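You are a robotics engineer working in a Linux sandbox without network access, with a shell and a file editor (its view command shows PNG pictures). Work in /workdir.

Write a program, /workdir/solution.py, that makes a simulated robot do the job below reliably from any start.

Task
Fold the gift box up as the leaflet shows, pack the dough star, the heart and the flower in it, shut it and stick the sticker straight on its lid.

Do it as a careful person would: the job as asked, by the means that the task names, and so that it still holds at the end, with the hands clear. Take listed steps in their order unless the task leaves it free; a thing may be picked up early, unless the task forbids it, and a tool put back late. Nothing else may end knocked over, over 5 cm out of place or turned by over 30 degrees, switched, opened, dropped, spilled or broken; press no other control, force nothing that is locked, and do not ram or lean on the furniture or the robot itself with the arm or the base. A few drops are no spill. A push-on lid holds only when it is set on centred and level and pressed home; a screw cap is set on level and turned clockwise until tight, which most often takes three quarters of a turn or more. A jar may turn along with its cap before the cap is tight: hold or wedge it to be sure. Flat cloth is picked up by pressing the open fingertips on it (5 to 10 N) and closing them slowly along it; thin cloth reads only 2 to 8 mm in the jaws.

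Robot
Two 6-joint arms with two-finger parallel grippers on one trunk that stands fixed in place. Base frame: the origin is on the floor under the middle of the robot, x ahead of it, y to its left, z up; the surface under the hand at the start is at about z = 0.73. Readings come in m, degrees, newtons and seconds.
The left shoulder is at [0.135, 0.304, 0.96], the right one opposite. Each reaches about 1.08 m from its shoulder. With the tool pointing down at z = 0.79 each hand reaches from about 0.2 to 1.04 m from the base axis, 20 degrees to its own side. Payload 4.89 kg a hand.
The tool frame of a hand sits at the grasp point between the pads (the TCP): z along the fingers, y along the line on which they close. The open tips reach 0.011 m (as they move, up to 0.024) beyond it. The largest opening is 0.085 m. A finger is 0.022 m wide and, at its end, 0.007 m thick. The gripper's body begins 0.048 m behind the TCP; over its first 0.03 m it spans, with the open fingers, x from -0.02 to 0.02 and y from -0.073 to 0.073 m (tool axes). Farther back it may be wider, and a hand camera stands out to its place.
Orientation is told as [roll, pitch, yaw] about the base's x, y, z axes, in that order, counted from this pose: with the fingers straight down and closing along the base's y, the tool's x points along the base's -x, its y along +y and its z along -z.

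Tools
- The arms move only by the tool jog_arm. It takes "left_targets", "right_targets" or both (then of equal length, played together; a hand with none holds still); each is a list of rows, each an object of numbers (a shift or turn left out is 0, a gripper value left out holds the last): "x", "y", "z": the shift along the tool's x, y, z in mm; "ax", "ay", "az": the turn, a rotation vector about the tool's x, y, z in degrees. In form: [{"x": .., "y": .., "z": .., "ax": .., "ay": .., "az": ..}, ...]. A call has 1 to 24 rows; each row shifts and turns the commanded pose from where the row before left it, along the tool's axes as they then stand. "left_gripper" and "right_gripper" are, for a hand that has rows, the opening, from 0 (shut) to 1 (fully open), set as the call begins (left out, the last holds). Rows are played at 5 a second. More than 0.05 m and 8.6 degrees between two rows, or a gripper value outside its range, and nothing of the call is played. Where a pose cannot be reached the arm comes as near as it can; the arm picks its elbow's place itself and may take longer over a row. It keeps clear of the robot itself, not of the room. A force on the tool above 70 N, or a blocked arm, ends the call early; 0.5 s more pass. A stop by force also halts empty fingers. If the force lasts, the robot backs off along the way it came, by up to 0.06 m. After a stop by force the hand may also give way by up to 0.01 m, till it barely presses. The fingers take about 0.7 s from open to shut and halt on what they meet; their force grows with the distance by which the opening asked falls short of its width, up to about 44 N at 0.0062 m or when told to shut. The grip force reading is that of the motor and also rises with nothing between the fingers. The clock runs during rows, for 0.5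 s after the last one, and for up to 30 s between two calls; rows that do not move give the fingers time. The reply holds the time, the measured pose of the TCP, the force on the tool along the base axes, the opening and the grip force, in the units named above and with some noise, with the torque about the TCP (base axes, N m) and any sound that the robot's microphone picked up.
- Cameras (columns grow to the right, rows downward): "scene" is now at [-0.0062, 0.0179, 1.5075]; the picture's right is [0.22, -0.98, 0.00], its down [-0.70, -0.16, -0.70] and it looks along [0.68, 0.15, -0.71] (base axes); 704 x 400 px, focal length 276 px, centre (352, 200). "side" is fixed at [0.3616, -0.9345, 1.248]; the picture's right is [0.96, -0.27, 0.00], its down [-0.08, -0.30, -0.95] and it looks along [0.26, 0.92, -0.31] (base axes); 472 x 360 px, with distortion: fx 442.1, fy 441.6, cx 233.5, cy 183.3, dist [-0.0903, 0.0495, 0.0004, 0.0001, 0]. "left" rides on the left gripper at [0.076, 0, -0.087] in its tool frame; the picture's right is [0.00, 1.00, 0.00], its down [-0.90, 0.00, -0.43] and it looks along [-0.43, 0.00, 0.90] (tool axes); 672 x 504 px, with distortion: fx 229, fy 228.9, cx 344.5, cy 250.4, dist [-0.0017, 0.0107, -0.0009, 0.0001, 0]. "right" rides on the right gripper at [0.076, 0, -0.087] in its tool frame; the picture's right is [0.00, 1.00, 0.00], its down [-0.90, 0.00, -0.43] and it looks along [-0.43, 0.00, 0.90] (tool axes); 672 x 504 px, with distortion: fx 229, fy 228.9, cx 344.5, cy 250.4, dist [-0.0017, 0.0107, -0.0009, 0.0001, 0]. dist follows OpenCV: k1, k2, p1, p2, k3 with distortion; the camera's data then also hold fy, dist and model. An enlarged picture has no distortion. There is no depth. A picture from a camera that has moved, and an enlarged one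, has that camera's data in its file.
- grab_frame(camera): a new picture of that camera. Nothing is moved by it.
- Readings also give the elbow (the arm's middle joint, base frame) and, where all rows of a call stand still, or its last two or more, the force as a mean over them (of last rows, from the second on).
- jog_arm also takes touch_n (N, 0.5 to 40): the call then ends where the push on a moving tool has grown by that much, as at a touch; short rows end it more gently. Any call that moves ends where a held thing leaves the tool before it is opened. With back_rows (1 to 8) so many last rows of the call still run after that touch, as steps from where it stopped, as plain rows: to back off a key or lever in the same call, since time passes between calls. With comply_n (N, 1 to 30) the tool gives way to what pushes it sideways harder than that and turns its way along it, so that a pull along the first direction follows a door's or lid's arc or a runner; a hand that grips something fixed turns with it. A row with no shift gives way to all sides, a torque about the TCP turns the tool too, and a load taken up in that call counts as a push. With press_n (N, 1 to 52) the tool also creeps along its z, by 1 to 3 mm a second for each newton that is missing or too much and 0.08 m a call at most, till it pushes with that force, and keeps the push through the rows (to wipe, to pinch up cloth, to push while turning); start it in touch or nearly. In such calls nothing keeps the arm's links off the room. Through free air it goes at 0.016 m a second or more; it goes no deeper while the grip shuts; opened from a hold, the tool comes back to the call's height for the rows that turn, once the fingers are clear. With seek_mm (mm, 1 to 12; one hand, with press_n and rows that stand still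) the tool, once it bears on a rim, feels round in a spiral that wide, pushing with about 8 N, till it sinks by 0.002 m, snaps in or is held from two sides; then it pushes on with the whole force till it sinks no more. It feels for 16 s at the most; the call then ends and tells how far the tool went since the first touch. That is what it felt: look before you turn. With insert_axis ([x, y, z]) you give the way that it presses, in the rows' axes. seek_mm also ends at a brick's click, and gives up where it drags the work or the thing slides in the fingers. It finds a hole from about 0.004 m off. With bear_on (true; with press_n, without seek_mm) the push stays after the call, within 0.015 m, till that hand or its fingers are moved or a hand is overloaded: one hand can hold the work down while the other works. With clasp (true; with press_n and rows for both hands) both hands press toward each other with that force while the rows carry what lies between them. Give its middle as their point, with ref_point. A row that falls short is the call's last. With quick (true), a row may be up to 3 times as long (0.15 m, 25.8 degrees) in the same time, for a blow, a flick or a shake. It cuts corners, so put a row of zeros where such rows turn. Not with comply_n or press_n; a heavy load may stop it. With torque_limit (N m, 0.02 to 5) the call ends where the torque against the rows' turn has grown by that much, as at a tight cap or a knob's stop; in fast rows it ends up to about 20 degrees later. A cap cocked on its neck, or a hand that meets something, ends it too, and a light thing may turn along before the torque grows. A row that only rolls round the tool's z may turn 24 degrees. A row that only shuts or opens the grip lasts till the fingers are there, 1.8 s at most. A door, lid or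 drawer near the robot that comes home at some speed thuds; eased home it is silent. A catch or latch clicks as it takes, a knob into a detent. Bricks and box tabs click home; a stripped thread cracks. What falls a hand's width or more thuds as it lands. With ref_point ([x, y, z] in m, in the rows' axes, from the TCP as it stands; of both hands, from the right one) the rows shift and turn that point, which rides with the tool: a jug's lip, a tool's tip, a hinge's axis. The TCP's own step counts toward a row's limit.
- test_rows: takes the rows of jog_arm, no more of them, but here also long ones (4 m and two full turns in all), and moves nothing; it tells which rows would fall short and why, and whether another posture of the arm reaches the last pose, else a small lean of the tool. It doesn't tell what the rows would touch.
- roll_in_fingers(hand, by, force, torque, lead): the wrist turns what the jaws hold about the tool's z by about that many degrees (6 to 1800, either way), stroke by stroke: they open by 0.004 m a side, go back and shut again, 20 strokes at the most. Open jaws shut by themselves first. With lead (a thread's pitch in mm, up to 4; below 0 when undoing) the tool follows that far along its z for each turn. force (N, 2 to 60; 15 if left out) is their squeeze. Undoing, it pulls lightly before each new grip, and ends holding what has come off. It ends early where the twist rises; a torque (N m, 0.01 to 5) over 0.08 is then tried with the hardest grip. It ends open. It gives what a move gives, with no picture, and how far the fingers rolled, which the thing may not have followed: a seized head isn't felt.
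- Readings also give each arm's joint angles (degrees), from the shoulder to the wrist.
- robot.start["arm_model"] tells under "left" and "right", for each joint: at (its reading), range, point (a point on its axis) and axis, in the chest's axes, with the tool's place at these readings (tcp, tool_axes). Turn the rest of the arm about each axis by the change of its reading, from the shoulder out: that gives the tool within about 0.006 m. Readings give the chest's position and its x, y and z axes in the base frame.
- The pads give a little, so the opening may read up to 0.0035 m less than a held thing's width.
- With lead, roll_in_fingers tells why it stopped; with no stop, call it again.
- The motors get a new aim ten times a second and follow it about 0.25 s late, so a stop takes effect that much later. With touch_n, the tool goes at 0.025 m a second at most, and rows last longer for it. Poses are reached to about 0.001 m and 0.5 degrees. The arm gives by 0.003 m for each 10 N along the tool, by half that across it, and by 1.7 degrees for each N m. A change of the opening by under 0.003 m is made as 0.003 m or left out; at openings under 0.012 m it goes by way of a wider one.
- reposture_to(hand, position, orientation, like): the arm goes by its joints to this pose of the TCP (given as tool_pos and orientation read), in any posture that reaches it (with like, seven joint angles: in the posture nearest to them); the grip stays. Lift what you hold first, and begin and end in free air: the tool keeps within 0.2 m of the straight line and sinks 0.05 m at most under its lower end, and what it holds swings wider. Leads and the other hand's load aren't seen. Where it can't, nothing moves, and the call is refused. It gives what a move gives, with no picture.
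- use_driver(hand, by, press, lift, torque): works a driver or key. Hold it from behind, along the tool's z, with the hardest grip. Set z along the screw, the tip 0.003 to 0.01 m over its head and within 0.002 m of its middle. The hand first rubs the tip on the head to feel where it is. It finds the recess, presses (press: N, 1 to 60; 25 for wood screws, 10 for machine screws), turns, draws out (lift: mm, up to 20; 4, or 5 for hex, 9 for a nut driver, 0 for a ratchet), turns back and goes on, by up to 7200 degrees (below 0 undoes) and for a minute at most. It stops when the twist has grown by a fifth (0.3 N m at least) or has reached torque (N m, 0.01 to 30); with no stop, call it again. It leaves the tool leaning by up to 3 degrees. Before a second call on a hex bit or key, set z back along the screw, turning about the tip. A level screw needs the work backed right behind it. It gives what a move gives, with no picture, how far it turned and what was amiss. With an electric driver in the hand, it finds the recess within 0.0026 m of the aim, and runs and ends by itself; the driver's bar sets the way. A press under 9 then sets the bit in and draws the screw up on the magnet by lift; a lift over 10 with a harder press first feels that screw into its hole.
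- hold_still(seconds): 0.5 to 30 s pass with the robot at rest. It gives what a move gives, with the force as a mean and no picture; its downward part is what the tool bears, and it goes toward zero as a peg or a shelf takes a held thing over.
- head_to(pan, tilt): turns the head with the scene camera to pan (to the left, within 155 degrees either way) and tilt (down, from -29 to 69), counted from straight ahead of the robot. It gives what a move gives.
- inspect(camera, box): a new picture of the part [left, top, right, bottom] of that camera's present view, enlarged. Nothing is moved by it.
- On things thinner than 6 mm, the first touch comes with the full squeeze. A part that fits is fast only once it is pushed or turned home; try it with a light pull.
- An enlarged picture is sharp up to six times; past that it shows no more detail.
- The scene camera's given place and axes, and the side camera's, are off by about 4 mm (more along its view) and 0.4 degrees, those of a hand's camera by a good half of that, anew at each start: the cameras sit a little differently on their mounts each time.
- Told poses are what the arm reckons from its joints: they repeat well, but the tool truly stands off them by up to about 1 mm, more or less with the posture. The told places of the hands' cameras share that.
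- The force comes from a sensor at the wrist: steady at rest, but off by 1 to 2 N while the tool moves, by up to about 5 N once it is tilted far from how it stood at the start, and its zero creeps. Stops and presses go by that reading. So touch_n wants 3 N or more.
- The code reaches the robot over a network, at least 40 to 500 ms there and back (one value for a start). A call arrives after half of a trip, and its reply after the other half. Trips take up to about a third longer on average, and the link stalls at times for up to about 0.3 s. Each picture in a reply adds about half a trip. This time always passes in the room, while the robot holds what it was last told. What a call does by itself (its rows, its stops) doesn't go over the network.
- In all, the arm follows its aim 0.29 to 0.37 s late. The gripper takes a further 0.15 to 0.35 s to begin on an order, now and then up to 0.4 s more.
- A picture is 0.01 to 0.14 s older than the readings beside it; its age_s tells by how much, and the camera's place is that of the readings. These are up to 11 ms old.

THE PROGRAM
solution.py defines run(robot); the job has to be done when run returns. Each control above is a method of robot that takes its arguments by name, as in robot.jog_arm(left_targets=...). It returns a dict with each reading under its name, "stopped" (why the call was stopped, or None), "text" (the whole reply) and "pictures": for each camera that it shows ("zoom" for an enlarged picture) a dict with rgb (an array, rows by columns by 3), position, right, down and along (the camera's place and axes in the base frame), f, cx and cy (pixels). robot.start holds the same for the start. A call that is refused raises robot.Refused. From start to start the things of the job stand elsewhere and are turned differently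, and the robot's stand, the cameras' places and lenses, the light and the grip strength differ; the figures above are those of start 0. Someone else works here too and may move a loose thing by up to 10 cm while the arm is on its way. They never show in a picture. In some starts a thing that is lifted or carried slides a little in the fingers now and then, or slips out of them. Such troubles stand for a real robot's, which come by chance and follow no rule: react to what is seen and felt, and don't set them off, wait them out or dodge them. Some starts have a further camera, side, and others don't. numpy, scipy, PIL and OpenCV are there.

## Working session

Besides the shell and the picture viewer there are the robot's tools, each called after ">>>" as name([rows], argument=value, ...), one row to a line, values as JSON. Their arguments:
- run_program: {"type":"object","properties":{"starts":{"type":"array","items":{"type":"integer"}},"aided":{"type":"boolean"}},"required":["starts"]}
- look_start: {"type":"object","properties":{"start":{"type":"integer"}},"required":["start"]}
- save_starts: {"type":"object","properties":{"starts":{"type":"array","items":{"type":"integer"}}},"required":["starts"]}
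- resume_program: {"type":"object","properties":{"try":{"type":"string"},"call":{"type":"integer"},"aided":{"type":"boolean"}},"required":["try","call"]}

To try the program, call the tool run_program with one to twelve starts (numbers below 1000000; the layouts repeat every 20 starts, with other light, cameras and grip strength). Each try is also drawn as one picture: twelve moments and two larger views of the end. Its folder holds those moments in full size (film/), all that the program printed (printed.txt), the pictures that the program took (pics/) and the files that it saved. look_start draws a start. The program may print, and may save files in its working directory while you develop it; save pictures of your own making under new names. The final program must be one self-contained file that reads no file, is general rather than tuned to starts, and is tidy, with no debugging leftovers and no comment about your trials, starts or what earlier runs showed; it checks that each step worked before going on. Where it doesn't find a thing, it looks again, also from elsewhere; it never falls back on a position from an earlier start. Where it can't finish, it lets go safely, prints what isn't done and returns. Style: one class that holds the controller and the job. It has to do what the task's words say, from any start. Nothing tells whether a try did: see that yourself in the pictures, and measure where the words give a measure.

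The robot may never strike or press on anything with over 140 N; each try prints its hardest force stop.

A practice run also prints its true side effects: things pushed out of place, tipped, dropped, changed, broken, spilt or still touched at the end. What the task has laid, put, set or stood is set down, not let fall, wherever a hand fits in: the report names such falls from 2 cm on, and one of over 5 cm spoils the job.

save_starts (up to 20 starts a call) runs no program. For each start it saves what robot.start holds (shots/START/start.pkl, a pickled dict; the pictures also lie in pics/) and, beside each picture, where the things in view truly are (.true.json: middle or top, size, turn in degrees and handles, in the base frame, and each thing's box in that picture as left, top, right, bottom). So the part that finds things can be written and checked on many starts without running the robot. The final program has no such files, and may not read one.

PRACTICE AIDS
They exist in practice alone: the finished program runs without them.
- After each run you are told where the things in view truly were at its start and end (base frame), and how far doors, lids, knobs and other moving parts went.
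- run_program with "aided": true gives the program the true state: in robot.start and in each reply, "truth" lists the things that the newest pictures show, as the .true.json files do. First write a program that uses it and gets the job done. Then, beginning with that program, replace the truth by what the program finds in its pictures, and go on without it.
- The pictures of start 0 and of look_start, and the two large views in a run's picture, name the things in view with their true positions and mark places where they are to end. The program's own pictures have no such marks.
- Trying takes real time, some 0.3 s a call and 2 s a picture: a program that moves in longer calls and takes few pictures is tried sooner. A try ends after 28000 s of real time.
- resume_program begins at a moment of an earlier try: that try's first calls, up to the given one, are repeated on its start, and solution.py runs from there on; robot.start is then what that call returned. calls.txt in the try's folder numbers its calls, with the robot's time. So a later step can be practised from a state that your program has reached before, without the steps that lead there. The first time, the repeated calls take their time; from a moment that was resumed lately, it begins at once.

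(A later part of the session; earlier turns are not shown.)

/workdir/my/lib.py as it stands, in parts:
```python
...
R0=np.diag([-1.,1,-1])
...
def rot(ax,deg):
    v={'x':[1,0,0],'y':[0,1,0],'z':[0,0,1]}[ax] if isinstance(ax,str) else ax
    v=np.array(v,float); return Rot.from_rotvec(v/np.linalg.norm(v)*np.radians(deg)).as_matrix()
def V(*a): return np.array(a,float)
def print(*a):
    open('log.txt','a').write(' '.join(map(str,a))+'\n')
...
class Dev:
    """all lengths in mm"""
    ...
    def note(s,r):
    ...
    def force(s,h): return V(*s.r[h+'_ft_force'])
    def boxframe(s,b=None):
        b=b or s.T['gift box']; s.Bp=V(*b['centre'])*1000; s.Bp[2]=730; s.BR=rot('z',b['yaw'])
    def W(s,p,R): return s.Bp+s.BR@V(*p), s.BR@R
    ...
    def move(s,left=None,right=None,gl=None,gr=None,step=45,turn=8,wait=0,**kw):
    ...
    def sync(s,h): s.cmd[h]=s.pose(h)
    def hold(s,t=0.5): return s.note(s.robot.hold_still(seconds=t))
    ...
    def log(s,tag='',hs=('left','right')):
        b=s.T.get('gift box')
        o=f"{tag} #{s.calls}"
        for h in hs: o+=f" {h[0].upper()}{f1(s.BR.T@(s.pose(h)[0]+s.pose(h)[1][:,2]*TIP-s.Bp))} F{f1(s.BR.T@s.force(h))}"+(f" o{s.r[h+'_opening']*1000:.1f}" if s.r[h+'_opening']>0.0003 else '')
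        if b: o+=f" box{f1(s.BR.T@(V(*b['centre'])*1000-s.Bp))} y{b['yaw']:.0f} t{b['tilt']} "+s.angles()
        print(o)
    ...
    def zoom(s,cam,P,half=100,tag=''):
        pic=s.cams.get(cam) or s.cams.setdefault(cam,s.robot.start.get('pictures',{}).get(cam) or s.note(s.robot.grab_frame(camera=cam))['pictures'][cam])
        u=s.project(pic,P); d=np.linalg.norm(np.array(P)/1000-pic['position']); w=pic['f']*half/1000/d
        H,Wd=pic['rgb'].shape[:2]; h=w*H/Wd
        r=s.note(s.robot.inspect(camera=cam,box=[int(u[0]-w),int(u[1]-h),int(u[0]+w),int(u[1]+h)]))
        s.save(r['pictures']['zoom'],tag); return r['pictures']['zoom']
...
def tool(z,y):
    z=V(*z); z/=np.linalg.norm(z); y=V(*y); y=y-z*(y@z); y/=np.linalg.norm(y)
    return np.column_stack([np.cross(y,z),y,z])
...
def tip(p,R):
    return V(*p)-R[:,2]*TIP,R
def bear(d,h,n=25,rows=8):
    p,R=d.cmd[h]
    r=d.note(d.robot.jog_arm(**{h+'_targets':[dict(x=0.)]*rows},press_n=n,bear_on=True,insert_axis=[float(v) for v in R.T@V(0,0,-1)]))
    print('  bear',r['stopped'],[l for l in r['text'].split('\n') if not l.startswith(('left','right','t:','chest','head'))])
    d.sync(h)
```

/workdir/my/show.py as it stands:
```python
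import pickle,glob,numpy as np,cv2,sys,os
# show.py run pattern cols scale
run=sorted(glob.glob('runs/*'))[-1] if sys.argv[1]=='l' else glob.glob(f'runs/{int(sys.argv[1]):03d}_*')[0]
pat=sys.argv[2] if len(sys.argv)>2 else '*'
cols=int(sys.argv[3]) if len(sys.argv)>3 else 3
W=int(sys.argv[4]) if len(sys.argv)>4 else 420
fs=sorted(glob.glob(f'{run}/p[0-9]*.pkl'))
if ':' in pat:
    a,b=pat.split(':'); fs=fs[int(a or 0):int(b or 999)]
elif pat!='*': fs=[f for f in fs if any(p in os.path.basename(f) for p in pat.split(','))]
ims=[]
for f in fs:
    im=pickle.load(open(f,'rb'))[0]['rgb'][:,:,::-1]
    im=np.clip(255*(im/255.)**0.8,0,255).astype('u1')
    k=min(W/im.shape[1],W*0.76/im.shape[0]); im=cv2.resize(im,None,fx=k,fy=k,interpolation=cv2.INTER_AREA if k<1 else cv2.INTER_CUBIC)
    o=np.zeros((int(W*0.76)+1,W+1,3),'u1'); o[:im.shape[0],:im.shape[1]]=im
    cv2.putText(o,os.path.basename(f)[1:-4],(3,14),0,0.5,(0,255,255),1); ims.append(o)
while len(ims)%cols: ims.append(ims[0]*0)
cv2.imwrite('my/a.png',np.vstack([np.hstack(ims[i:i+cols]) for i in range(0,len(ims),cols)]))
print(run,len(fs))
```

```bash
cd /workdir && cat my/e2.py; ls my; ls; cat my/ortho.py; cat my/geo.py; cat shots/3/pics/000_scene.true.json | head -c 6000
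```

```text
def run(robot):
    d=Dev(robot); d.boxframe(dict(centre=[0.655,0.024,0.731],yaw=-79.4))
    RL=tool([0.42,0,-0.9],[0,1,0])
    RR=tool([0,0,-1],[-1,0,0])
    X=40
    d.move(left=[d.W(*tip([0,10,20],RL)),d.W(*tip([-40,35,20],RL)),d.W(*tip([-40,35,10],RL))])
    bear(d,'left',25); d.log('hold')
    P=lambda x,y,z:d.W(*tip([x,y,z],RR))
    y0=-56.5
    def at(a):
        c,s=np.cos(np.radians(a)),np.sin(np.radians(a))
        if a<=90: return P(X,y0-(55*c+1.5*s)-11,max(1,55*s-11))
        return P(X,y0-(45*c+1.5*s)-11,1.5+45*s-1.5*c)
    d.move(right=[P(X,-120,60),P(X,-120,40)])
    for a1,hold in ((128,0),(128,20),(150,0),(165,0),(178,0),(178,20)):
        d.move(right=[at(a) for a in np.linspace(80,a1,12)],wait=2)
        if hold: d.hold(hold)
        d.log(f'a{a1}',['right'])
        d.move(right=[at(a) for a in np.linspace(a1,55,14)],wait=1); d.log(f'rel',['right'])
    d.hold(20); d.log('20s',[])
a.png
b.png
e1.py
e2.py
geo.py
l
lib.py
m_left.png
m_right.png
m_scene.png
map.py
mont.py
ortho.py
show.py
my
pics
runs
shots
solution.py
start0
import pickle,glob,numpy as np,cv2,sys
from scipy.spatial.transform import Rotation as Rot
def proj(pic,P):
    d=P-pic['position']; z=d@pic['along']; x=d@pic['right']/z; y=d@pic['down']/z
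    if 'dist' in pic:
        k1,k2,p1,p2,k3=pic['dist']; r2=x*x+y*y; g=1+r2*(k1+r2*(k2+r2*k3))
        x,y=x*g+2*p1*x*y+p2*(r2+2*x*x), y*g+p1*(r2+2*y*y)+2*p2*x*y
    return pic['cx']+pic['f']*x, pic['cy']+pic.get('fy',pic['f'])*y
fs=sorted(glob.glob('runs/005_start0/p*_top.pkl'))
S=3
X,Y=np.meshgrid(np.arange(-220,220,1/S),np.arange(125,-125,-1/S))
out=np.zeros(X.shape+(3,),np.uint8)
for f in fs[:5]:
    pic,T,r=pickle.load(open(f,'rb'))
    b=T['gift box']; R=Rot.from_euler('z',b['yaw'],degrees=True).as_matrix()
    P=np.stack([X,Y,X*0],-1)/1000@R.T+[*b['centre'][:2],0.733]
    u,v=proj(pic,P)
    im=cv2.remap(pic['rgb'],u.astype('f4'),v.astype('f4'),cv2.INTER_CUBIC)
    m=(u>2)&(u<pic['rgb'].shape[1]-3)&(v>2)&(v<pic['rgb'].shape[0]-3)
    out[m]=im[m]
out=out[:,:,::-1].copy()
for x in range(-200,201,50):
    for y in range(-100,281,50):
        cv2.drawMarker(out,(int((x+220)*S),int((125-y)*S)),(0,255,0),0,8)
cv2.imwrite('my/a.png',out)
import json, numpy as np, glob, collections
acc=collections.defaultdict(lambda: collections.defaultdict(list))
for s in range(20):
    T={}
    for f in glob.glob(f'shots/{s}/pics/*.true.json'):
        for e in json.load(open(f))['things']: T[e['name']]=e
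    b=T['gift box']; c=np.array(b['centre']); a=np.radians(b['yaw'])
    R=np.array([[np.cos(a),-np.sin(a),0],[np.sin(a),np.cos(a),0],[0,0,1]])
    for n,e in T.items():
        if n.startswith('gift box ') :
            for k in ('centre','pivot','top'):
                if k in e: acc[n][k].append(R.T@(np.array(e[k])-c)*1000)
            if 'handles' in e: acc[n]['handle'].append(R.T@(np.array(e['handles'][0])-c)*1000)
            if 'axis' in e: acc[n]['axis'].append(R.T@np.array(e['axis']))
    if 'sticker feeder' in T:
        f=T['sticker feeder']; st=T['sticker']; a=np.radians(f['yaw'])
        R=np.array([[np.cos(a),-np.sin(a),0],[np.sin(a),np.cos(a),0],[0,0,1]])
        print(s,f,R.T@(np.array(st['centre'])-f['centre'])*1000,st['yaw'])
for n in sorted(acc):
    print(n,len(acc[n]['centre']),{k:np.round(np.mean(v,0),1).tolist() for k,v in acc[n].items() if v})
{"time_s": 0.0, "things": [{"name": "gift box", "centre": [0.649, 0.024, 0.731], "size": [0.176, 0.113, 0.003], "yaw": -80.0, "tilt": 0, "foot_top_z": [0.73, 0.733], "box": [331, 206, 381, 234]}, {"name": "dough star", "centre": [0.665, 0.351, 0.739], "size": [0.054, 0.051, 0.018], "yaw": -47.0, "tilt": 0, "foot_top_z": [0.73, 0.748], "box": [262, 206, 277, 219]}, {"name": "gift box inside", "top": [0.653, 0.024, 0.733], "size": [0.132, 0.086], "yaw": -80.0}, {"name": "heart", "centre": [0.76, 0.276, 0.739], "size": [0.05, 0.041, 0.018], "yaw": -90.0, "tilt": 0, "foot_top_z": [0.73, 0.748], "box": [288, 190, 301, 200]}, {"name": "flower", "centre": [0.918, 0.359, 0.739], "size": [0.052, 0.047, 0.018], "yaw": -170.0, "tilt": 0, "foot_top_z": [0.73, 0.748], "box": [277, 165, 289, 175]}, {"name": "sticker", "centre": [0.847, -0.273, 0.805], "size": [0.084, 0.046, 0.0], "yaw": -109.0, "tilt": 0, "foot_top_z": [0.805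, 0.806], "box": [423, 168, 442, 179]}, {"name": "gift box right front ear", "centre": [0.585, -0.098, 0.731], "handles": [[0.593, -0.117, 0.731]], "moves": "turns", "axis": [-0.99, -0.17, 0.0], "pivot": [0.579, -0.074, 0.731], "now": -0.0, "shut_open": [90.0, 0.0], "box": [381, 228, 397, 241]}, {"name": "gift box front wall", "centre": [0.566, 0.01, 0.731], "moves": "turns", "axis": [-0.17, 0.99, 0.0], "pivot": [0.593, 0.014, 0.731], "now": 0.0, "shut_open": [90.0, 0.0], "box": [334, 229, 383, 246]}, {"name": "gift box right outer wall", "centre": [0.668, -0.091, 0.731], "moves": "turns", "axis": [-0.99, -0.17, 0.0], "pivot": [0.663, -0.063, 0.731], "now": -0.0, "shut_open": [90.0, 0.0], "box": [376, 205, 396, 229]}, {"name": "gift box right wall top", "centre": [0.673, -0.121, 0.731], "moves": "turns", "axis": [-0.99, -0.17, 0.0], "pivot": [0.673, -0.117, 0.731], "now": 0.0, "shut_open": [90.0, 0.0], "box": [390, 205, 398, 227]}, {"name": "gift box right inner wall", "centre": [0.678, -0.151, 0.731], "handles": [[0.681, -0.17, 0.731]], "moves": "turns", "axis": [-0.99, -0.17, 0.0], "pivot": [0.674, -0.124, 0.731], "now": 0.0, "shut_open": [90.0, 0.0], "box": [391, 205, 411, 227]}, {"name": "leg piece", "centre": [0.629, 0.499, 0.735], "size": [0.048, 0.058, 0.01], "yaw": 25.0, "tilt": 0, "foot_top_z": [0.73, 0.74], "box": [220, 211, 236, 224]}, {"name": "gift box right back ear", "centre": [0.748, -0.071, 0.731], "handles": [[0.748, -0.091, 0.731]], "moves": "turns", "axis": [-0.99, -0.17, 0.0], "pivot": [0.746, -0.046, 0.731], "now": 0.0, "shut_open": [90.0, 0.0], "box": [373, 196, 387, 206]}, {"name": "dough bead", "centre": [0.71, 0.485, 0.748], "size": [0.044, 0.044, 0.036], "yaw": 90.0, "tilt": 0, "foot_top_z": [0.73, 0.766], "box": [232, 195, 245, 206]}, {"name":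 "gift box left front ear", "centre": [0.549, 0.118, 0.731], "handles": [[0.549, 0.138, 0.731]], "moves": "turns", "axis": [0.99, 0.17, 0.0], "pivot": [0.551, 0.093, 0.731], "now": -0.0, "shut_open": [90.0, 0.0], "box": [319, 234, 335, 246]}, {"name": "gift box back wall", "centre": [0.732, 0.038, 0.731], "moves": "turns", "axis": [0.17, -0.99, 0.0], "pivot": [0.704, 0.033, 0.731], "now": -0.0, "shut_open": [90.0, 0.0], "box": [331, 196, 374, 210]}]}
```

View /workdir/start0/pics/000_scene.png

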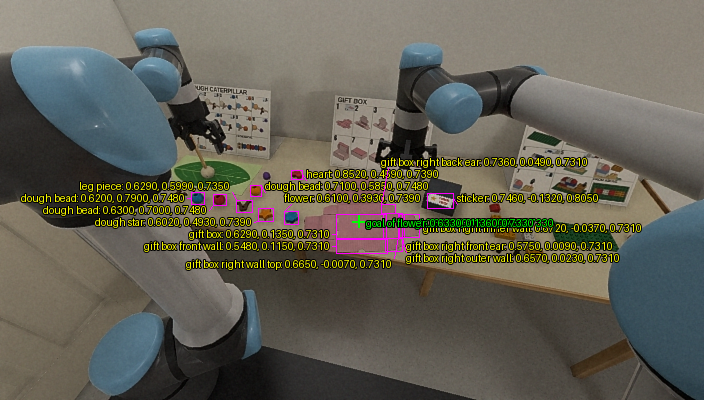

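```bash
cd /workdir && ls runs; ls runs/016_start3; cat my/e1.py; cat runs/016_start3/log.txt | tail -50
```

```text
002_start0
003_start0
004_start0
005_start0
006_start3
007_start3
008_start3
009_start3
010_start3
011_start3
012_start3
013_start3
014_start3
015_start3
016_start3
017_start3
calls.txt
film
film.png
log.txt
printed.txt
solution.py
def run(robot):
    d=Dev(robot); d.boxframe()
    Rv=tool([0,-0.43,-0.9],[-1,0,0])
    for c in ([0,20,300],):
        p=V(*c)-Rv@V(76,0,-87)
        d.move(right=d.W(p,Rv),gr=1); d.hold()
        pic=d.grab('right','top')
        for bx in ([170,130,350,266],[335,130,515,266],[170,230,350,366],[335,230,515,366]):
            r=robot.inspect(camera='right',box=bx); d.save(r['pictures']['zoom'],'top')
    P=V(500,-400,950)
    d.move(right=(P,rot('z',-15)@R0),gr=1); d.hold()
    d.zoom('side',P+V(0,0,70),150,'g')
    d.move(right=(P,rot('z',75)@R0),gr=1); d.hold()
    d.zoom('side',P+V(0,0,70),150,'g')
    d.move(right=(P,rot('z',75)@R0),gr=0,wait=5); d.hold()
    d.zoom('side',P+V(0,0,70),150,'g')
    d.zoom('side',P+V(0,0,10),60,'g')
    # horizontal view of the fingers
    P=V(500,-400,1248)
    v=P-V(361.6,-934.5,1248); v/=np.linalg.norm(v); 
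    P=V(500,-400,1100)
    z=V(0,0,-1); v=P-V(361.6,-934.5,1248); v/=np.linalg.norm(v); z=z-v*(z@v)
    R=tool(z,-np.cross(z,v)*1)
    if (R@V(0,1,0))[0]>0: R=tool(z,np.cross(z,v))
    for g in (0,0.3,1):
        d.move(right=(P,R),gr=g,wait=5); d.hold()
        d.zoom('side',P-R[:,2]*30,90,'h')
    d.move(right=(P,R@rot('z',90)),gr=0,wait=5); d.hold()
    d.zoom('side',P-R[:,2]*60,150,'h')
push #2 L(-0.7,14.7,6.5) F(-1.9,4.9,33.3) R(25.5,-115.6,0.0) F(2.5,-18.2,4.8) box(0.1,6.1,1.0) y-79 t0 fw=2 low=1
a10 #3 R(25.3,-114.5,7.5) F(2.1,-16.4,-0.2) box(0.2,7.1,1.0) y-79 t0 fw=10 low=1
a18 #4 R(25.6,-112.8,15.1) F(1.7,-15.5,0.0) box(0.2,7.1,1.0) y-79 t0 fw=18 low=1
a26 #5 R(25.6,-109.8,22.5) F(2.1,-15.0,1.8) box(0.2,7.1,1.0) y-79 t0 fw=26 low=1
a38 #6 R(25.4,-102.3,34.2) F(1.3,-13.1,5.2) box(0.2,7.1,1.0) y-79 t0 fw=41 low=1
rel #7 R(24.4,-133.7,33.3) F(0.9,0.7,0.0) box(0.2,7.1,1.0) y-79 t0 fw=17 low=1
a50 #9 R(24.4,-94.6,30.8) F(-0.0,-7.7,2.6) box(0.2,7.1,1.0) y-79 t0 fw=52 low=1
rel #10 R(25.1,-131.9,29.9) F(-0.2,0.6,-0.3) box(0.2,7.1,1.0) y-79 t0 fw=24 low=1
a70 #11 R(24.7,-82.1,38.8) F(0.3,-3.8,-1.8) box(0.2,7.1,1.0) y-79 t0 fw=68 low=1
rel #12 R(24.8,-120.9,39.9) F(0.5,0.5,0.0) box(0.2,7.1,1.0) y-79 t0 fw=33 low=1
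a90 #13 R(24.6,-62.9,43.2) F(-0.1,-3.1,1.5) box(0.2,7.1,1.0) y-79 t0 fw=89 low=1
rel #14 R(24.5,-102.6,42.2) F(0.4,0.9,0.4) box(0.2,7.1,1.0) y-79 t0 fw=45 low=1
a110 #15 R(24.2,-48.8,41.1) F(-0.4,-3.2,1.9) box(0.2,7.1,1.0) y-79 t0 fw=108 low=1
rel #16 R(24.8,-87.9,40.6) F(0.6,0.5,0.2) box(1.2,6.9,1.0) y-79 t0 fw=62 low=1
a130 #17 R(24.3,-36.3,34.3) F(-0.1,-5.3,4.4) box(1.2,6.9,1.0) y-79 t0 fw=128
rel #18 R(24.8,-75.3,33.5) F(0.6,0.1,-0.3) box(1.2,6.9,1.0) y-79 t0 fw=76
rel #20 box(1.2,6.9,1.0) y-79 t0 fw=67
10s #21 box(1.0,5.9,1.0) y-79 t0 fw=67
40s #22 box(1.0,5.9,1.0) y-79 t0 fw=67
```

```bash
cd /workdir && cat my/map.py; cat > my/t1.py <<'E'
import pickle,numpy as np,cv2,sys,json,glob
def proj(pic,P):
    d=P-pic['position']; z=d@pic['along']; x=d@pic['right']/z; y=d@pic['down']/z
    if 'dist' in pic:
        k1,k2,p1,p2,k3=pic['dist']; r2=x*x+y*y; g=1+r2*(k1+r2*(k2+r2*k3))
        x,y=x*g+2*p1*x*y+p2*(r2+2*x*x), y*g+p1*(r2+2*y*y)+2*p2*x*y
    return pic['cx']+pic['f']*x, pic['cy']+pic.get('fy',pic['f'])*y
ims=[]
for s in map(int,sys.argv[1:]):
    st=pickle.load(open(f'shots/{s}/start.pkl','rb')); pic=st['pictures']['scene']
    Y,X=np.meshgrid(np.arange(700,-700,-2.),np.arange(1150,250,-2.))
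    u,v=proj(pic,np.stack([X,Y,X*0+730],-1)/1000)
    im=cv2.remap(pic['rgb'],u.astype('f4'),v.astype('f4'),cv2.INTER_CUBIC)[:,:,::-1].copy()
    for x in range(300,1101,100):
        for y in range(-600,601,100): cv2.drawMarker(im,((700-y)//2,(1150-x)//2),(0,255,0) if y else (0,255,255),0,5)
        cv2.putText(im,str(x),(0,(1150-x)//2),0,.4,(0,255,255))
    cv2.putText(im,str(s),(40,20),0,.7,(0,255,255)); ims.append(im)
if len(ims)%2 and len(ims)>1: ims.append(ims[0]*0)
cv2.imwrite('my/a.png',np.vstack([np.hstack(ims[i:i+2]) for i in range(0,len(ims),2)]))
E
python3 my/t1.py 3 2 12 11
```

```text
import pickle,glob,numpy as np,cv2,sys,json
def proj(pic,P):
    d=P-pic['position']; z=d@pic['along']; x=d@pic['right']/z; y=d@pic['down']/z
    return pic['cx']+pic['f']*x, pic['cy']+pic.get('fy',pic['f'])*y
ims=[]
for s in range(20):
    d=pickle.load(open(f'shots/{s}/start.pkl','rb'))
    Y,X=np.meshgrid(np.arange(0.65,-0.6,-0.003),np.arange(1.15,0.2,-0.003))
    u,v=proj(d['pictures']['scene'],np.stack([X,Y,X*0+0.73],-1))
    im=cv2.remap(d['pictures']['scene']['rgb'],u.astype('f4'),v.astype('f4'),cv2.INTER_CUBIC)[:,:,::-1].copy()
    im=np.clip(im*(200/np.percentile(im,97)),0,255).astype('u1')
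    for x in np.arange(0.3,1.11,0.1):
        cv2.line(im,(0,int((1.15-x)/0.003)),(6,int((1.15-x)/0.003)),(0,255,0)); cv2.putText(im,f'{x:.1f}',(7,int((1.15-x)/0.003)+3),0,0.3,(0,255,0))
    cv2.drawMarker(im,(int(0.65/0.003),310),(0,255,0),0,12)
    cv2.putText(im,str(s),(35,20),0,0.6,(0,255,255),2); ims.append(im)
cv2.imwrite('my/a.png',np.vstack([np.hstack(ims[i*4:i*4+4]) for i in range(5)]))
```

View /workdir/my/a.png

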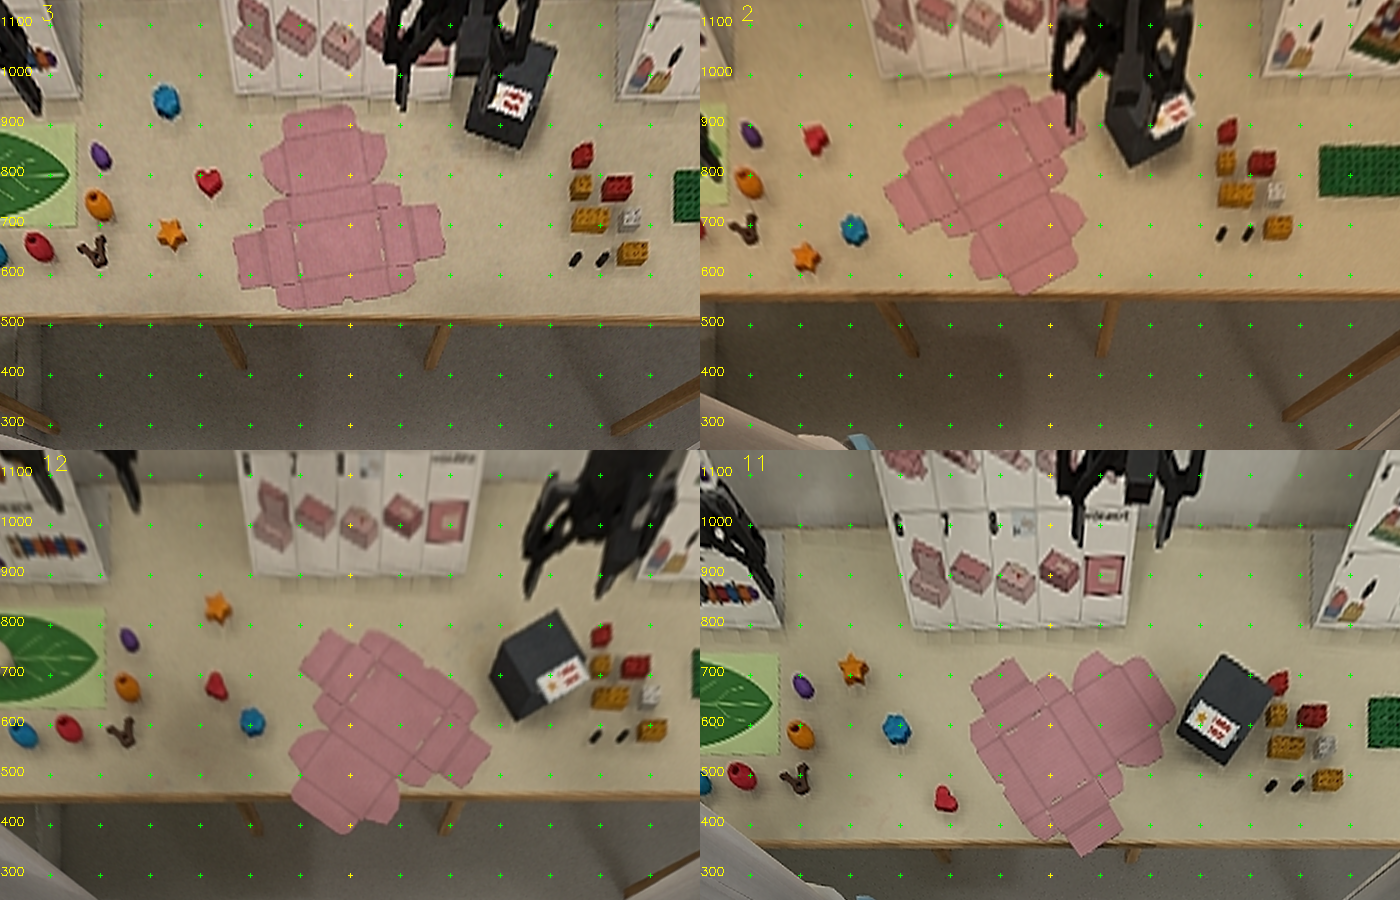

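```bash
cd /workdir && cat > my/st.py <<'E'
def cs(a): return np.cos(np.radians(a)),np.sin(np.radians(a))
DOWN=V(0,0,-1)
def truebox(d):
    """box frame from truth"""
    b=d.T['gift box']; d.boxframe(b)
def lean(dirv,deg,y):
    """tool whose hand leans by deg toward dirv (box frame)"""
    c,s=cs(deg); v=V(*dirv,0); v/=np.linalg.norm(v)
    return tool(-(c*V(0,0,1)+s*v),y)
def st_drag(d,tx,ty):
    R=tool(DOWN,[-1,0,0])
    d.move(left=[d.W([0,0,150],R),d.W([0,0,15],R)],right=(V(450,-330,1000),R0),gl=1,gr=0)
    p0,Rw=d.cmd['left']
    r=d.note(d.robot.jog_arm(left_targets=[dict(x=0.)]*6,press_n=12)); d.log('press',['left'])
    p,Rw=d.cmd['left']; 
    d.move(left=(V(tx,ty,p[2]),R0),step=12,turn=4,press_n=12); d.log('drag',['left'])
    d.sync('left'); p,Rw=d.cmd['left']
    d.move(left=(p+V(0,0,40),Rw)); d.log('up',['left'])
    truebox(d)
def st_front(d):
    RL=lean((-1,0),25,[0,1,0])
    d.move(left=[d.W(*tip([-40,15,30],RL)),d.W(*tip([-40,15,10],RL))],gl=0)
    bear(d,'left',20); d.log('hold')
    X=40; y0=-56.5
    P=lambda y,z,t:d.W(*tip([X,y,z],lean((0,-1),t,[-1,0,0])))
    d.move(right=[P(-160,100,35),P(-140,-10,35),P(-112,-22,35)]); d.log('under')
    d.move(right=[P(-105,-10,35),P(-102,5,35),P(-98,20,30)],step=8); d.log('lift')
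    def at(a):
        c,s=cs(a)
        if a<=90: return P(y0-(55*c+1.5*s)-11,max(1,55*s-11),0)
        return P(y0-(45*c+1.5*s)-11,1.5+45*s-1.5*c,0)
    d.move(right=[P(-92,28,20),P(-86,34,10),at(85)]); d.log('85')
    d.move(right=[at(a) for a in np.linspace(90,142,8)],wait=2); d.log('142')
    d.hold(3)
    d.move(right=[at(a) for a in np.linspace(130,70,5)]+[P(-100,120,0)]); d.log('rel')
    d.zoom('side',d.Bp+V(0,0,30),220,'front')
def st_back(d):
    RR=tool(DOWN,[-1,0,0])
    P=lambda y,z,t=0:d.W(*tip([30,y,z],lean((0,1),t,[-1,0,0])))
    d.move(right=[P(100,120),P(290,40),P(290,1)]); d.log('behind')
    d.move(right=[P(275,0)],step=5,wait=2); d.log('push')
    for a in (4,8,14,20,30):
        c,s=cs(a); r=213.5-6
        d.move(right=P(56.5+r*c+11,r*s),step=8); d.log(f'b{a}',['right'])
    d.zoom('side',d.Bp+V(0,0,30),260,'back')
E
cat > my/e3.py <<'E'
def run(robot):
    d=Dev(robot); truebox(d)
    st_drag(d,591,0)
    st_front(d)
    st_back(d)
E
cat > my/b <<'E'
#!/bin/bash
cd /workdir; cat my/lib.py my/st.py my/e3.py > solution.py
E
chmod +x my/b; my/b
```

```text
(no output)
```

>>> run_program(starts=[3], aided=true)

```text
start 3: the program ran to its end; ended at 45 s after 21 calls; force stops 0; side effects: home box is still touched; picture: runs/018_start3/film.png
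truly, at the start (base frame, m): gift box middle [0.649, 0.024, 0.731], turned -80.0 degrees; dough star middle [0.665, 0.351, 0.739], turned -47.0 degrees; gift box inside top [0.653, 0.024, 0.733], turned -80.0 degrees; heart middle [0.76, 0.276, 0.739], turned -90.0 degrees; flower middle [0.918, 0.359, 0.739], turned -170.0 degrees; sticker middle [0.847, -0.273, 0.805], turned -109.0 degrees; gift box right front ear middle [0.585, -0.098, 0.731], turned to -0.0 degrees (shut 90.0, open 0.0); gift box front wall middle [0.566, 0.01, 0.731], turned to 0.0 degrees (shut 90.0, open 0.0); gift box right outer wall middle [0.668, -0.091, 0.731], turned to -0.0 degrees (shut 90.0, open 0.0); gift box right wall top middle [0.673, -0.121, 0.731], turned to 0.0 degrees (shut 90.0, open 0.0); gift box right inner wall middle [0.678, -0.151, 0.731], turned to 0.0 degrees (shut 90.0, open 0.0); leg piece middle [0.629, 0.499, 0.735], turned 25.0 degrees; gift box right back ear middle [0.748, -0.071, 0.731], turned to 0.0 degrees (shut 90.0, open 0.0); dough bead middle [0.71, 0.485, 0.748], turned 90.0 degrees; gift box left front ear middle [0.549, 0.118, 0.731], turned to -0.0 degrees (shut 90.0, open 0.0); gift box back wall middle [0.732, 0.038, 0.731], turned to -0.0 degrees (shut 90.0, open 0.0)
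truly, at the end (base frame, m): gift box middle [0.607, 0.006, 0.731], turned -82.0 degrees; dough star middle [0.665, 0.351, 0.739], turned -47.0 degrees; gift box inside top [0.61, 0.006, 0.733], turned -82.0 degrees; heart middle [0.76, 0.276, 0.739], turned -90.0 degrees; flower middle [0.918, 0.359, 0.739], turned -170.0 degrees; sticker middle [0.847, -0.273, 0.805], turned -109.0 degrees; gift box left outer wall middle [0.59, 0.121, 0.732], turned to 0.0 degrees (shut 90.0, open 0.0); gift box back wall middle [0.69, 0.018, 0.731], turned to 0.0 degrees (shut 90.0, open 0.0); gift box front wall middle [0.544, -0.003, 0.758], turned to 76.8 degrees (shut 90.0, open 0.0); gift box left back ear middle [0.673, 0.126, 0.732], turned to 0.6 degrees (shut 90.0, open 0.0); gift box left front ear middle [0.529, 0.106, 0.757], turned to -0.6 degrees (shut 90.0, open 0.0); gift box left wall top middle [0.586, 0.151, 0.732], turned to -0.0 degrees (shut 90.0, open 0.0); gift box left inner wall middle [0.582, 0.181, 0.732], turned to -0.0 degrees (shut 90.0, open 0.0); gift box tuck flap middle [0.849, 0.04, 0.732], turned to -0.1 degrees (shut 90.0, open 0.0); gift box lid middle [0.771, 0.029, 0.732], turned to 0.0 degrees (shut 90.0, open 0.0); gift box right lid wing middle [0.786, -0.067, 0.732], turned to 0.2 degrees (shut 90.0, open 0.0)
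truly, parts that move: gift box right front ear turns from 90 (shut) to 0 (open) degrees: -0 at the start, -0.7 to 0.4 on the way, -0.7 at the end; gift box front wall turns from 90 (shut) to 0 (open) degrees: 0 at the start, 0 to 134.6 on the way, 76.8 at the end; gift box right outer wall turns from 90 (shut) to 0 (open) degrees: -0 at the start, -0 to 0.1 on the way, 0 at the end; gift box right wall top turns from 90 (shut) to 0 (open) degrees: 0 at the start, 0 to 0 on the way, -0 at the end; gift box right inner wall turns from 90 (shut) to 0 (open) degrees: 0 at the start, 0 to 0 on the way, 0 at the end; gift box right back ear turns from 90 (shut) to 0 (open) degrees: 0 at the start, 0 to 0.4 on the way, 0.4 at the end; gift box left front ear turns from 90 (shut) to 0 (open) degrees: -0 at the start, -0.7 to 0.5 on the way, -0.6 at the end; gift box back wall turns from 90 (shut) to 0 (open) degrees: -0 at the start, -0 to -0 on the way, 0 at the end
```

```bash
cd /workdir && my/l; python3 my/show.py l '*' 2 560
```

```text
press #2 L(-0.2,-0.1,-10.8) F(-2.2,-3.3,12.1) o85.8 box(0.0,0.0,1.0) y-80 t0 
drag #3 L(13.8,-59.2,-12.2) F(-0.6,3.6,12.1) o87.0 box(9.7,-48.4,1.0) y-84 t0 lbe=1
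  STOP row 1 (left hand): the held thing left the tool; the comman
up #4 L(13.5,-61.8,21.8) F(-0.2,-0.2,-0.2) o85.1 box(9.7,-48.4,2.0) y-84 t0 lbe=1
  bear None []
hold #6 L(-39.8,15.1,6.6) F(-0.9,-3.8,20.7) R(317.8,-188.0,246.3) F(0.3,0.6,0.4) box(0.0,0.0,1.0) y-84 t0 lbe=1
under #7 L(-39.7,15.2,6.7) F(-0.5,-1.9,20.4) R(38.6,-112.7,-21.3) F(1.3,-1.4,-0.1) box(0.0,0.0,1.0) y-84 t0 lbe=1
lift #8 L(-39.7,16.7,6.7) F(-0.1,1.6,19.3) R(39.4,-99.0,20.2) F(1.3,-3.7,-3.4) box(0.2,2.0,2.0) y-83 t0 fw=41 lbe=1
85 #9 L(-39.5,17.1,6.7) F(0.9,2.4,19.6) R(38.8,-74.4,45.1) F(0.5,-2.7,-0.2) box(0.3,3.0,1.0) y-82 t0 fw=79 lbe=1
142 #10 L(-39.5,17.1,6.7) F(0.9,2.8,19.0) R(38.3,-32.6,34.0) F(-1.0,-1.7,3.9) box(0.4,4.0,1.0) y-82 t0 fw=134 lbe=1
rel #12 L(-39.5,17.1,6.7) F(0.1,3.1,18.8) R(39.6,-100.8,120.2) F(0.3,0.5,-0.3) box(0.4,4.0,1.0) y-82 t0 fw=77 lbe=1 lfe=-1 rfe=-1
  TXT right hand out of reach, approached as far as the arm can: row 10 (row 10: joint 3 at its end (1 is at the shoulder); short by 0.015 m and 0.0 degrees)
behind #14 L(-39.4,17.1,6.7) F(0.3,1.7,19.5) R(28.9,275.5,46.9) F(0.5,0.4,0.0) box(0.4,4.0,1.0) y-82 t0 fw=77 lbe=1 lfe=-1
push #15 L(-39.4,17.1,6.7) F(0.1,1.9,18.8) R(29.8,275.0,2.7) F(0.4,-0.3,4.9) box(0.4,4.0,1.0) y-82 t0 fw=77 lbe=1 lfe=-1
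b4 #16 R(29.9,274.9,14.6) F(0.4,-0.1,-0.4) box(0.4,4.0,1.0) y-82 t0 fw=77 lbe=1 lfe=-1
b8 #17 R(30.0,272.6,28.2) F(0.1,-0.1,-0.4) box(0.4,4.0,1.0) y-82 t0 fw=77 lbe=1 lfe=-1
b14 #18 R(29.7,268.7,49.4) F(0.2,0.4,-0.6) box(0.4,4.0,1.0) y-82 t0 fw=77 lbe=1 lfe=-1
b20 #19 R(29.3,262.2,70.0) F(0.4,0.8,-0.3) box(0.4,4.0,1.0) y-82 t0 fw=77 lbe=1 lfe=-1
b30 #20 R(29.3,246.5,103.7) F(0.0,0.1,-0.1) box(0.4,4.0,1.0) y-82 t0 fw=77 lbe=1 lfe=-1
runs/018_start3 2
```

View /workdir/my/a.png

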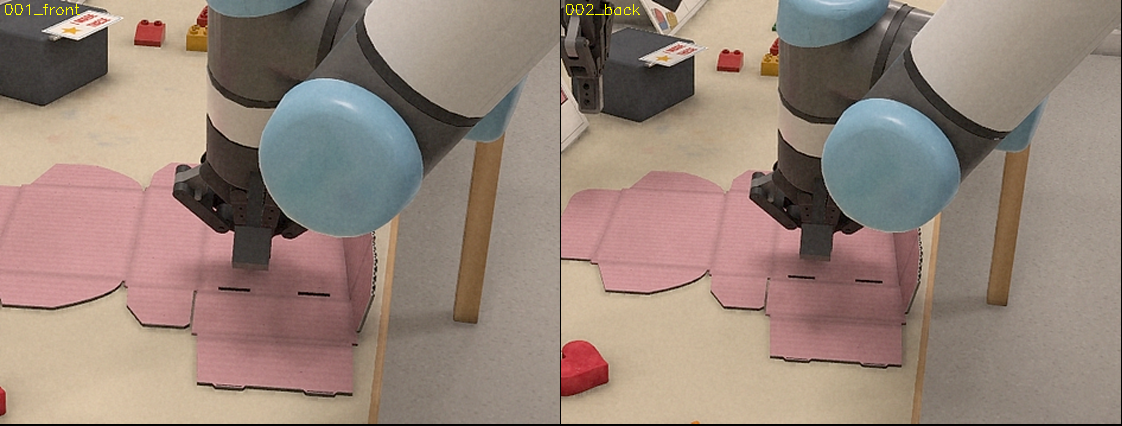

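```bash
cd /workdir && python3 -c "
import pickle,numpy as np
st=pickle.load(open('shots/3/start.pkl','rb'))
print([k for k in st])
m=st['arm_model']
for h in ('right','left'):
    for k,v in m[h].items():
        if isinstance(v,list) and isinstance(v[0],dict):
            for j in v: print(j)
        else: print(k,v)
print([k for k in m])
for s in range(20):
    st=pickle.load(open(f'shots/{s}/start.pkl','rb')); print(s,st['chest position'],st['left_tool_pos'],st['right_tool_pos'],st['head pan, tilt'],st['right_orientation'])
"
```

```text
['stopped', 'text', 't', 'left_tool_pos', 'left_orientation', 'left_ft_force', 'left_ft_torque', 'left_opening', 'left_gripper_force', 'left_joint angles', 'left_elbow', 'right_tool_pos', 'right_orientation', 'right_ft_force', 'right_ft_torque', 'right_opening', 'right_gripper_force', 'right_joint angles', 'right_elbow', 'chest position', 'chest axes', 'head pan, tilt', 'pictures', 'arm_model']
at [19.52, 11.49, 0.0, 90.46, 101.97, 90.0, 19.51]
range [[-170.0, 170.0], [-95.0, 112.0], [0.0, 0.0], [2.0, 164.0], [-66.0, 273.0], [-170.0, 170.0], [-175.0, 175.0]]
point [[0.06, -0.42, 0.0], [0.0139, -0.2899, 0.0], [0.0139, -0.2899, 0.0], [0.1374, -0.3851, 0.4165], [0.4989, -0.257, 0.3353], [0.4565, -0.1373, 0.3353], [0.5507, -0.1038, 0.2353]]
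axis [[0.0, 0.0, 1.0], [-0.3342, 0.9425, 0.0], [0.0, 0.0, 0.0], [-0.3342, 0.9425, 0.0], [0.3342, -0.9425, 0.0], [-0.9425, -0.3342, -0.0004], [0.0004, 0.0002, -1.0]]
slides [False, False, False, False, False, False, False]
tcp [0.5508, -0.1038, 0.0933]
tool_axes [[-1.0, -0.0003, -0.0004], [-0.0003, 1.0, 0.0002], [0.0004, 0.0002, -1.0]]
at [-13.94, -6.15, 0.0, 105.84, 99.59, 89.97, -13.98]
range [[-170.0, 170.0], [-95.0, 112.0], [0.0, 0.0], [2.0, 164.0], [-66.0, 273.0], [-170.0, 170.0], [-175.0, 175.0]]
point [[0.06, 0.42, 0.0], [0.0933, 0.2861, 0.0], [0.0933, 0.2861, 0.0], [0.0175, 0.4022, 0.4226], [0.3925, 0.4953, 0.3566], [0.4231, 0.3721, 0.3566], [0.52, 0.3961, 0.2564]]
axis [[0.0, 0.0, -1.0], [-0.241, 0.9705, 0.0], [0.0, 0.0, 0.0], [-0.241, 0.9705, 0.0], [0.241, -0.9705, 0.0], [0.9705, 0.241, -0.0017], [0.0015, 0.0009, 1.0]]
slides [False, False, False, False, False, False, False]
tcp [0.5198, 0.396, 0.1144]
tool_axes [[-1.0, 0.0006, 0.0015], [0.0006, 1.0, -0.0009], [-0.0015, -0.0009, -1.0]]
['left', 'right']
0 [0.0001, -0.0001, 0.96] [0.5597, 0.5819, 1.0518] [0.5604, 0.0129, 1.0506] [12.6, 45.5] [0.0, 0.0, 0.1]
1 [0.0, -0.0001, 0.9598] [0.6287, 0.3507, 1.0012] [0.6941, -0.2543, 1.006] [-0.4, 48.4] [0.0, 0.0, 0.0]
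2 [-0.0, 0.0, 0.9599] [0.5073, 0.4733, 1.0189] [0.5562, -0.0699, 1.0288] [7.1, 45.4] [0.0, 0.0, 0.0]
3 [-0.0002, -0.0, 0.96] [0.5199, 0.396, 1.0744] [0.5508, -0.1039, 1.0533] [2.5, 45.5] [0.0, 0.0, 0.0]
4 [-0.0, 0.0001, 0.9599] [0.5833, 0.5544, 1.0211] [0.6406, -0.087, 1.0064] [6.3, 50.1] [0.0, 0.0, 0.0]
5 [-0.0001, -0.0001, 0.9598] [0.6359, 0.4188, 1.0478] [0.6347, -0.1411, 1.044] [11.7, 52.9] [0.0, -0.1, 0.0]
6 [0.0, -0.0001, 0.9601] [0.6002, 0.3693, 0.9867] [0.5445, -0.1325, 0.9839] [7.3, 44.8] [0.0, 0.0, 0.0]
7 [0.0, 0.0, 0.9602] [0.587, 0.3452, 0.9939] [0.6151, -0.1132, 1.0507] [1.0, 44.8] [0.0, 0.1, 0.0]
8 [0.0001, 0.0002, 0.96] [0.5634, 0.3747, 1.0158] [0.5579, -0.0521, 1.0222] [8.5, 44.2] [0.0, -0.1, 0.0]
9 [-0.0002, 0.0, 0.9602] [0.5782, 0.4942, 0.9726] [0.5579, -0.0514, 0.9881] [2.6, 50.0] [0.1, 0.0, 0.2]
10 [-0.0001, 0.0001, 0.96] [0.6778, 0.4202, 1.0257] [0.5854, -0.1306, 0.9768] [-0.1, 47.0] [0.0, -0.1, 0.1]
11 [0.0001, 0.0002, 0.9599] [0.5928, 0.4322, 0.9689] [0.5545, -0.0845, 1.0579] [-6.0, 56.7] [-0.1, 0.1, 0.0]
12 [-0.0001, -0.0001, 0.9599] [0.6217, 0.2993, 1.049] [0.5618, -0.2819, 1.0079] [-5.2, 48.3] [0.0, 0.0, 0.0]
13 [0.0001, -0.0, 0.9602] [0.6972, 0.379, 0.9837] [0.5454, -0.2381, 1.0491] [-2.7, 50.8] [0.0, 0.0, 0.0]
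14 [-0.0, -0.0002, 0.9599] [0.5742, 0.3495, 0.977] [0.7305, -0.2921, 0.9713] [-2.9, 46.4] [0.0, -0.1, -0.1]
15 [0.0, 0.0001, 0.9601] [0.532, 0.1775, 0.9768] [0.6172, -0.231, 1.0331] [-3.1, 50.4] [0.0, 0.1, 0.0]
16 [0.0, -0.0001, 0.9599] [0.4643, 0.4254, 1.0057] [0.5598, -0.0192, 1.0335] [4.3, 50.6] [0.0, 0.1, 0.1]
17 [0.0001, 0.0001, 0.96] [0.6292, 0.4434, 1.0325] [0.6545, -0.1822, 0.9985] [-0.9, 49.7] [0.0, 0.0, 0.0]
18 [-0.0001, 0.0002, 0.9598] [0.5262, 0.2841, 1.0726] [0.5464, -0.1252, 1.0698] [-3.0, 51.5] [0.0, -0.1, 0.0]
19 [-0.0002, 0.0, 0.96] [0.4825, 0.5015, 1.0528] [0.553, -0.0918, 1.0273] [11.6, 48.9] [0.0, 0.0, 0.0]
```

```bash
cd /workdir && cat > my/kin.py <<'E'
import pickle,numpy as np
from scipy.spatial.transform import Rotation as Rot
from scipy.optimize import least_squares
M=pickle.load(open('/workdir/shots/3/start.pkl','rb'))['arm_model']
J=[0,1,3,4,5,6]
def fk(h,q):
    m=M[h]; R=np.eye(3); t=np.zeros(3); pts=[]
    for j,a in zip(J,q):
        p=np.array(m['point'][j])*1000; pts.append(R@p+t+[0,0,960])
        Q=Rot.from_rotvec(np.array(m['axis'][j])*np.radians(a-m['at'][j])).as_matrix()
        t=R@(p-Q@p)+t; R=R@Q
    return R@(np.array(m['tcp'])*1000)+t+[0,0,960], R@np.array(m['tool_axes']).T, np.array(pts)
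def ik(h,p,R,q0=None):
    m=M[h]; lo,hi=np.array(m['range'])[J].T
    if q0 is None:
        q0=np.array(m['at'])[J].copy()
        e=Rot.from_matrix(np.array(m['tool_axes'])@R).as_euler('zyx',degrees=True)[0]
        q0[5]=np.clip(q0[5]+(e if h=='right' else -e),-170,170)
    def f(q):
        a,B,_=fk(h,q); return np.r_[a-p,Rot.from_matrix(B.T@R).as_rotvec()*200]
    r=least_squares(f,np.clip(q0,lo+.1,hi-.1),bounds=(lo,hi))
    return r.x,np.linalg.norm(r.fun)
if __name__=='__main__':
    exec(open('my/lib.py').read().replace('def print','def print_')); exec(open('my/st.py').read())
    BR=rot('z',-90)
    for X in (646,):
      for Y in (-40,0,60,120):
        for h,sg in (('right',1),('left',-1)):
            o=[]
            for t in (0,20,35,45):
                p,R=tip([35*sg,290,1],lean((sg,0),t,[-1,0,0]))
                q,e=ik(h,V(X,Y,730)+BR@p,BR@R); o.append(f'{t}: e{e:.0f} el{q[2]:.0f}')
            print(X,Y,h,o)
E
python3 my/kin.py
```

```text
646 -40 right ['0: e10 el2', '20: e0 el22', '35: e0 el31', '45: e0 el34']
646 -40 left ['0: e31 el2', '20: e7 el2', '35: e0 el17', '45: e0 el24']
646 0 right ['0: e20 el2', '20: e0 el9', '35: e0 el26', '45: e0 el30']
646 0 left ['0: e20 el2', '20: e0 el9', '35: e0 el26', '45: e0 el30']
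646 60 right ['0: e36 el2', '20: e12 el2', '35: e0 el8', '45: e0 el19']
646 60 left ['0: e5 el2', '20: e0 el25', '35: e0 el33', '45: e0 el36']
646 120 right ['0: e55 el2', '20: e29 el2', '35: e13 el2', '45: e7 el2']
646 120 left ['0: e0 el19', '20: e0 el33', '35: e0 el38', '45: e0 el39']
```

```bash
cd /workdir && python3 - <<'E'
s=open('my/st.py').read()
s=s[:s.index('def st_back')]+'''def fbox(d,h): return d.BR.T@d.force(h)
def st_back(d):
    X=20
    RR=lean((1,0),35,[-1,0,0])
    P=lambda y,z:d.W(*tip([X,y,z+4],RR))
    d.move(right=[P(100,120),P(290,40),P(287,0.5)],wait=1); d.log('behind')
    f0=fbox(d,'right'); y=283
    while y>265:
        d.move(right=[P(y,0.5)],wait=1); d.log('push',['right'])
        if (fbox(d,'right')-f0)[1]>4.5: break
        y-=2
    r=y-11-56.5
    for a in (4,10,20):
        c,s=cs(a)
        d.move(right=P(56.5+r*c+11,r*s),step=8); d.log(f'b{a}',['right'])
    def at(a):
        c,s=cs(a)
        return P(56.5+213*c+11,213*s-15)
    d.move(right=[at(a) for a in (30,40,50,60,70)]); d.log('b70',['right'])
    d.zoom('side',d.Bp+V(0,0,80),300,'back')
    d.move(right=[at(a) for a in (60,50,40,30)]); d.log('b30',['right'])
def st_back2(d):
    truebox(d); d.sync('left')
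    p,R=d.cmd['left']; RL=lean((-1,0),30,[0,1,0])
    d.move(left=[(p+V(0,0,30),R)]); d.move(left=[d.W(*tip([-120,-15,30],RL)),d.W(*tip([-120,-15,12],RL))],gl=0.4)
    bear(d,'left',25); d.log('hold')
    X=10
    RR=lean((1,0),35,[-1,0,0])
    P=lambda y,z:d.W(*tip([X,y,z+4],RR))
    def at(a):
        c,s=cs(a)
        if a<=90: return P(56.5+213*c+11,213*s-15)
        return P(56.5+198*c+11,198*s)
    d.move(right=[at(a) for a in range(30,121,10)]); d.log('b120')
    for a in (135,145,150):
        d.move(right=at(a),step=15,wait=2); d.log(f'b{a}')
    d.zoom('side',d.Bp+V(0,0,80),300,'back')
    d.move(right=[at(a) for a in range(140,69,-10)]); d.log('rel')
    d.zoom('side',d.Bp+V(0,0,80),300,'back')
'''
open('my/st.py','w').write(s)
E
cat > my/e3.py <<'E'
def run(robot):
    d=Dev(robot); truebox(d)
    st_back(d); st_back2(d)
E
my/b; cat runs/018_start3/calls.txt | cut -c1-100 | head -16
```

```text
1 3.4 s jog_arm
2 5.4 s jog_arm
3 7.6 s jog_arm
4 8.5 s jog_arm
5 11.8 s jog_arm
6 14.2 s jog_arm
7 17.6 s jog_arm
8 19.9 s jog_arm
9 21.9 s jog_arm
10 24.7 s jog_arm
11 28.4 s hold_still
12 30.6 s jog_arm
13 30.8 s inspect
14 33.8 s jog_arm
15 37.1 s jog_arm
16 38.3 s jog_arm
```

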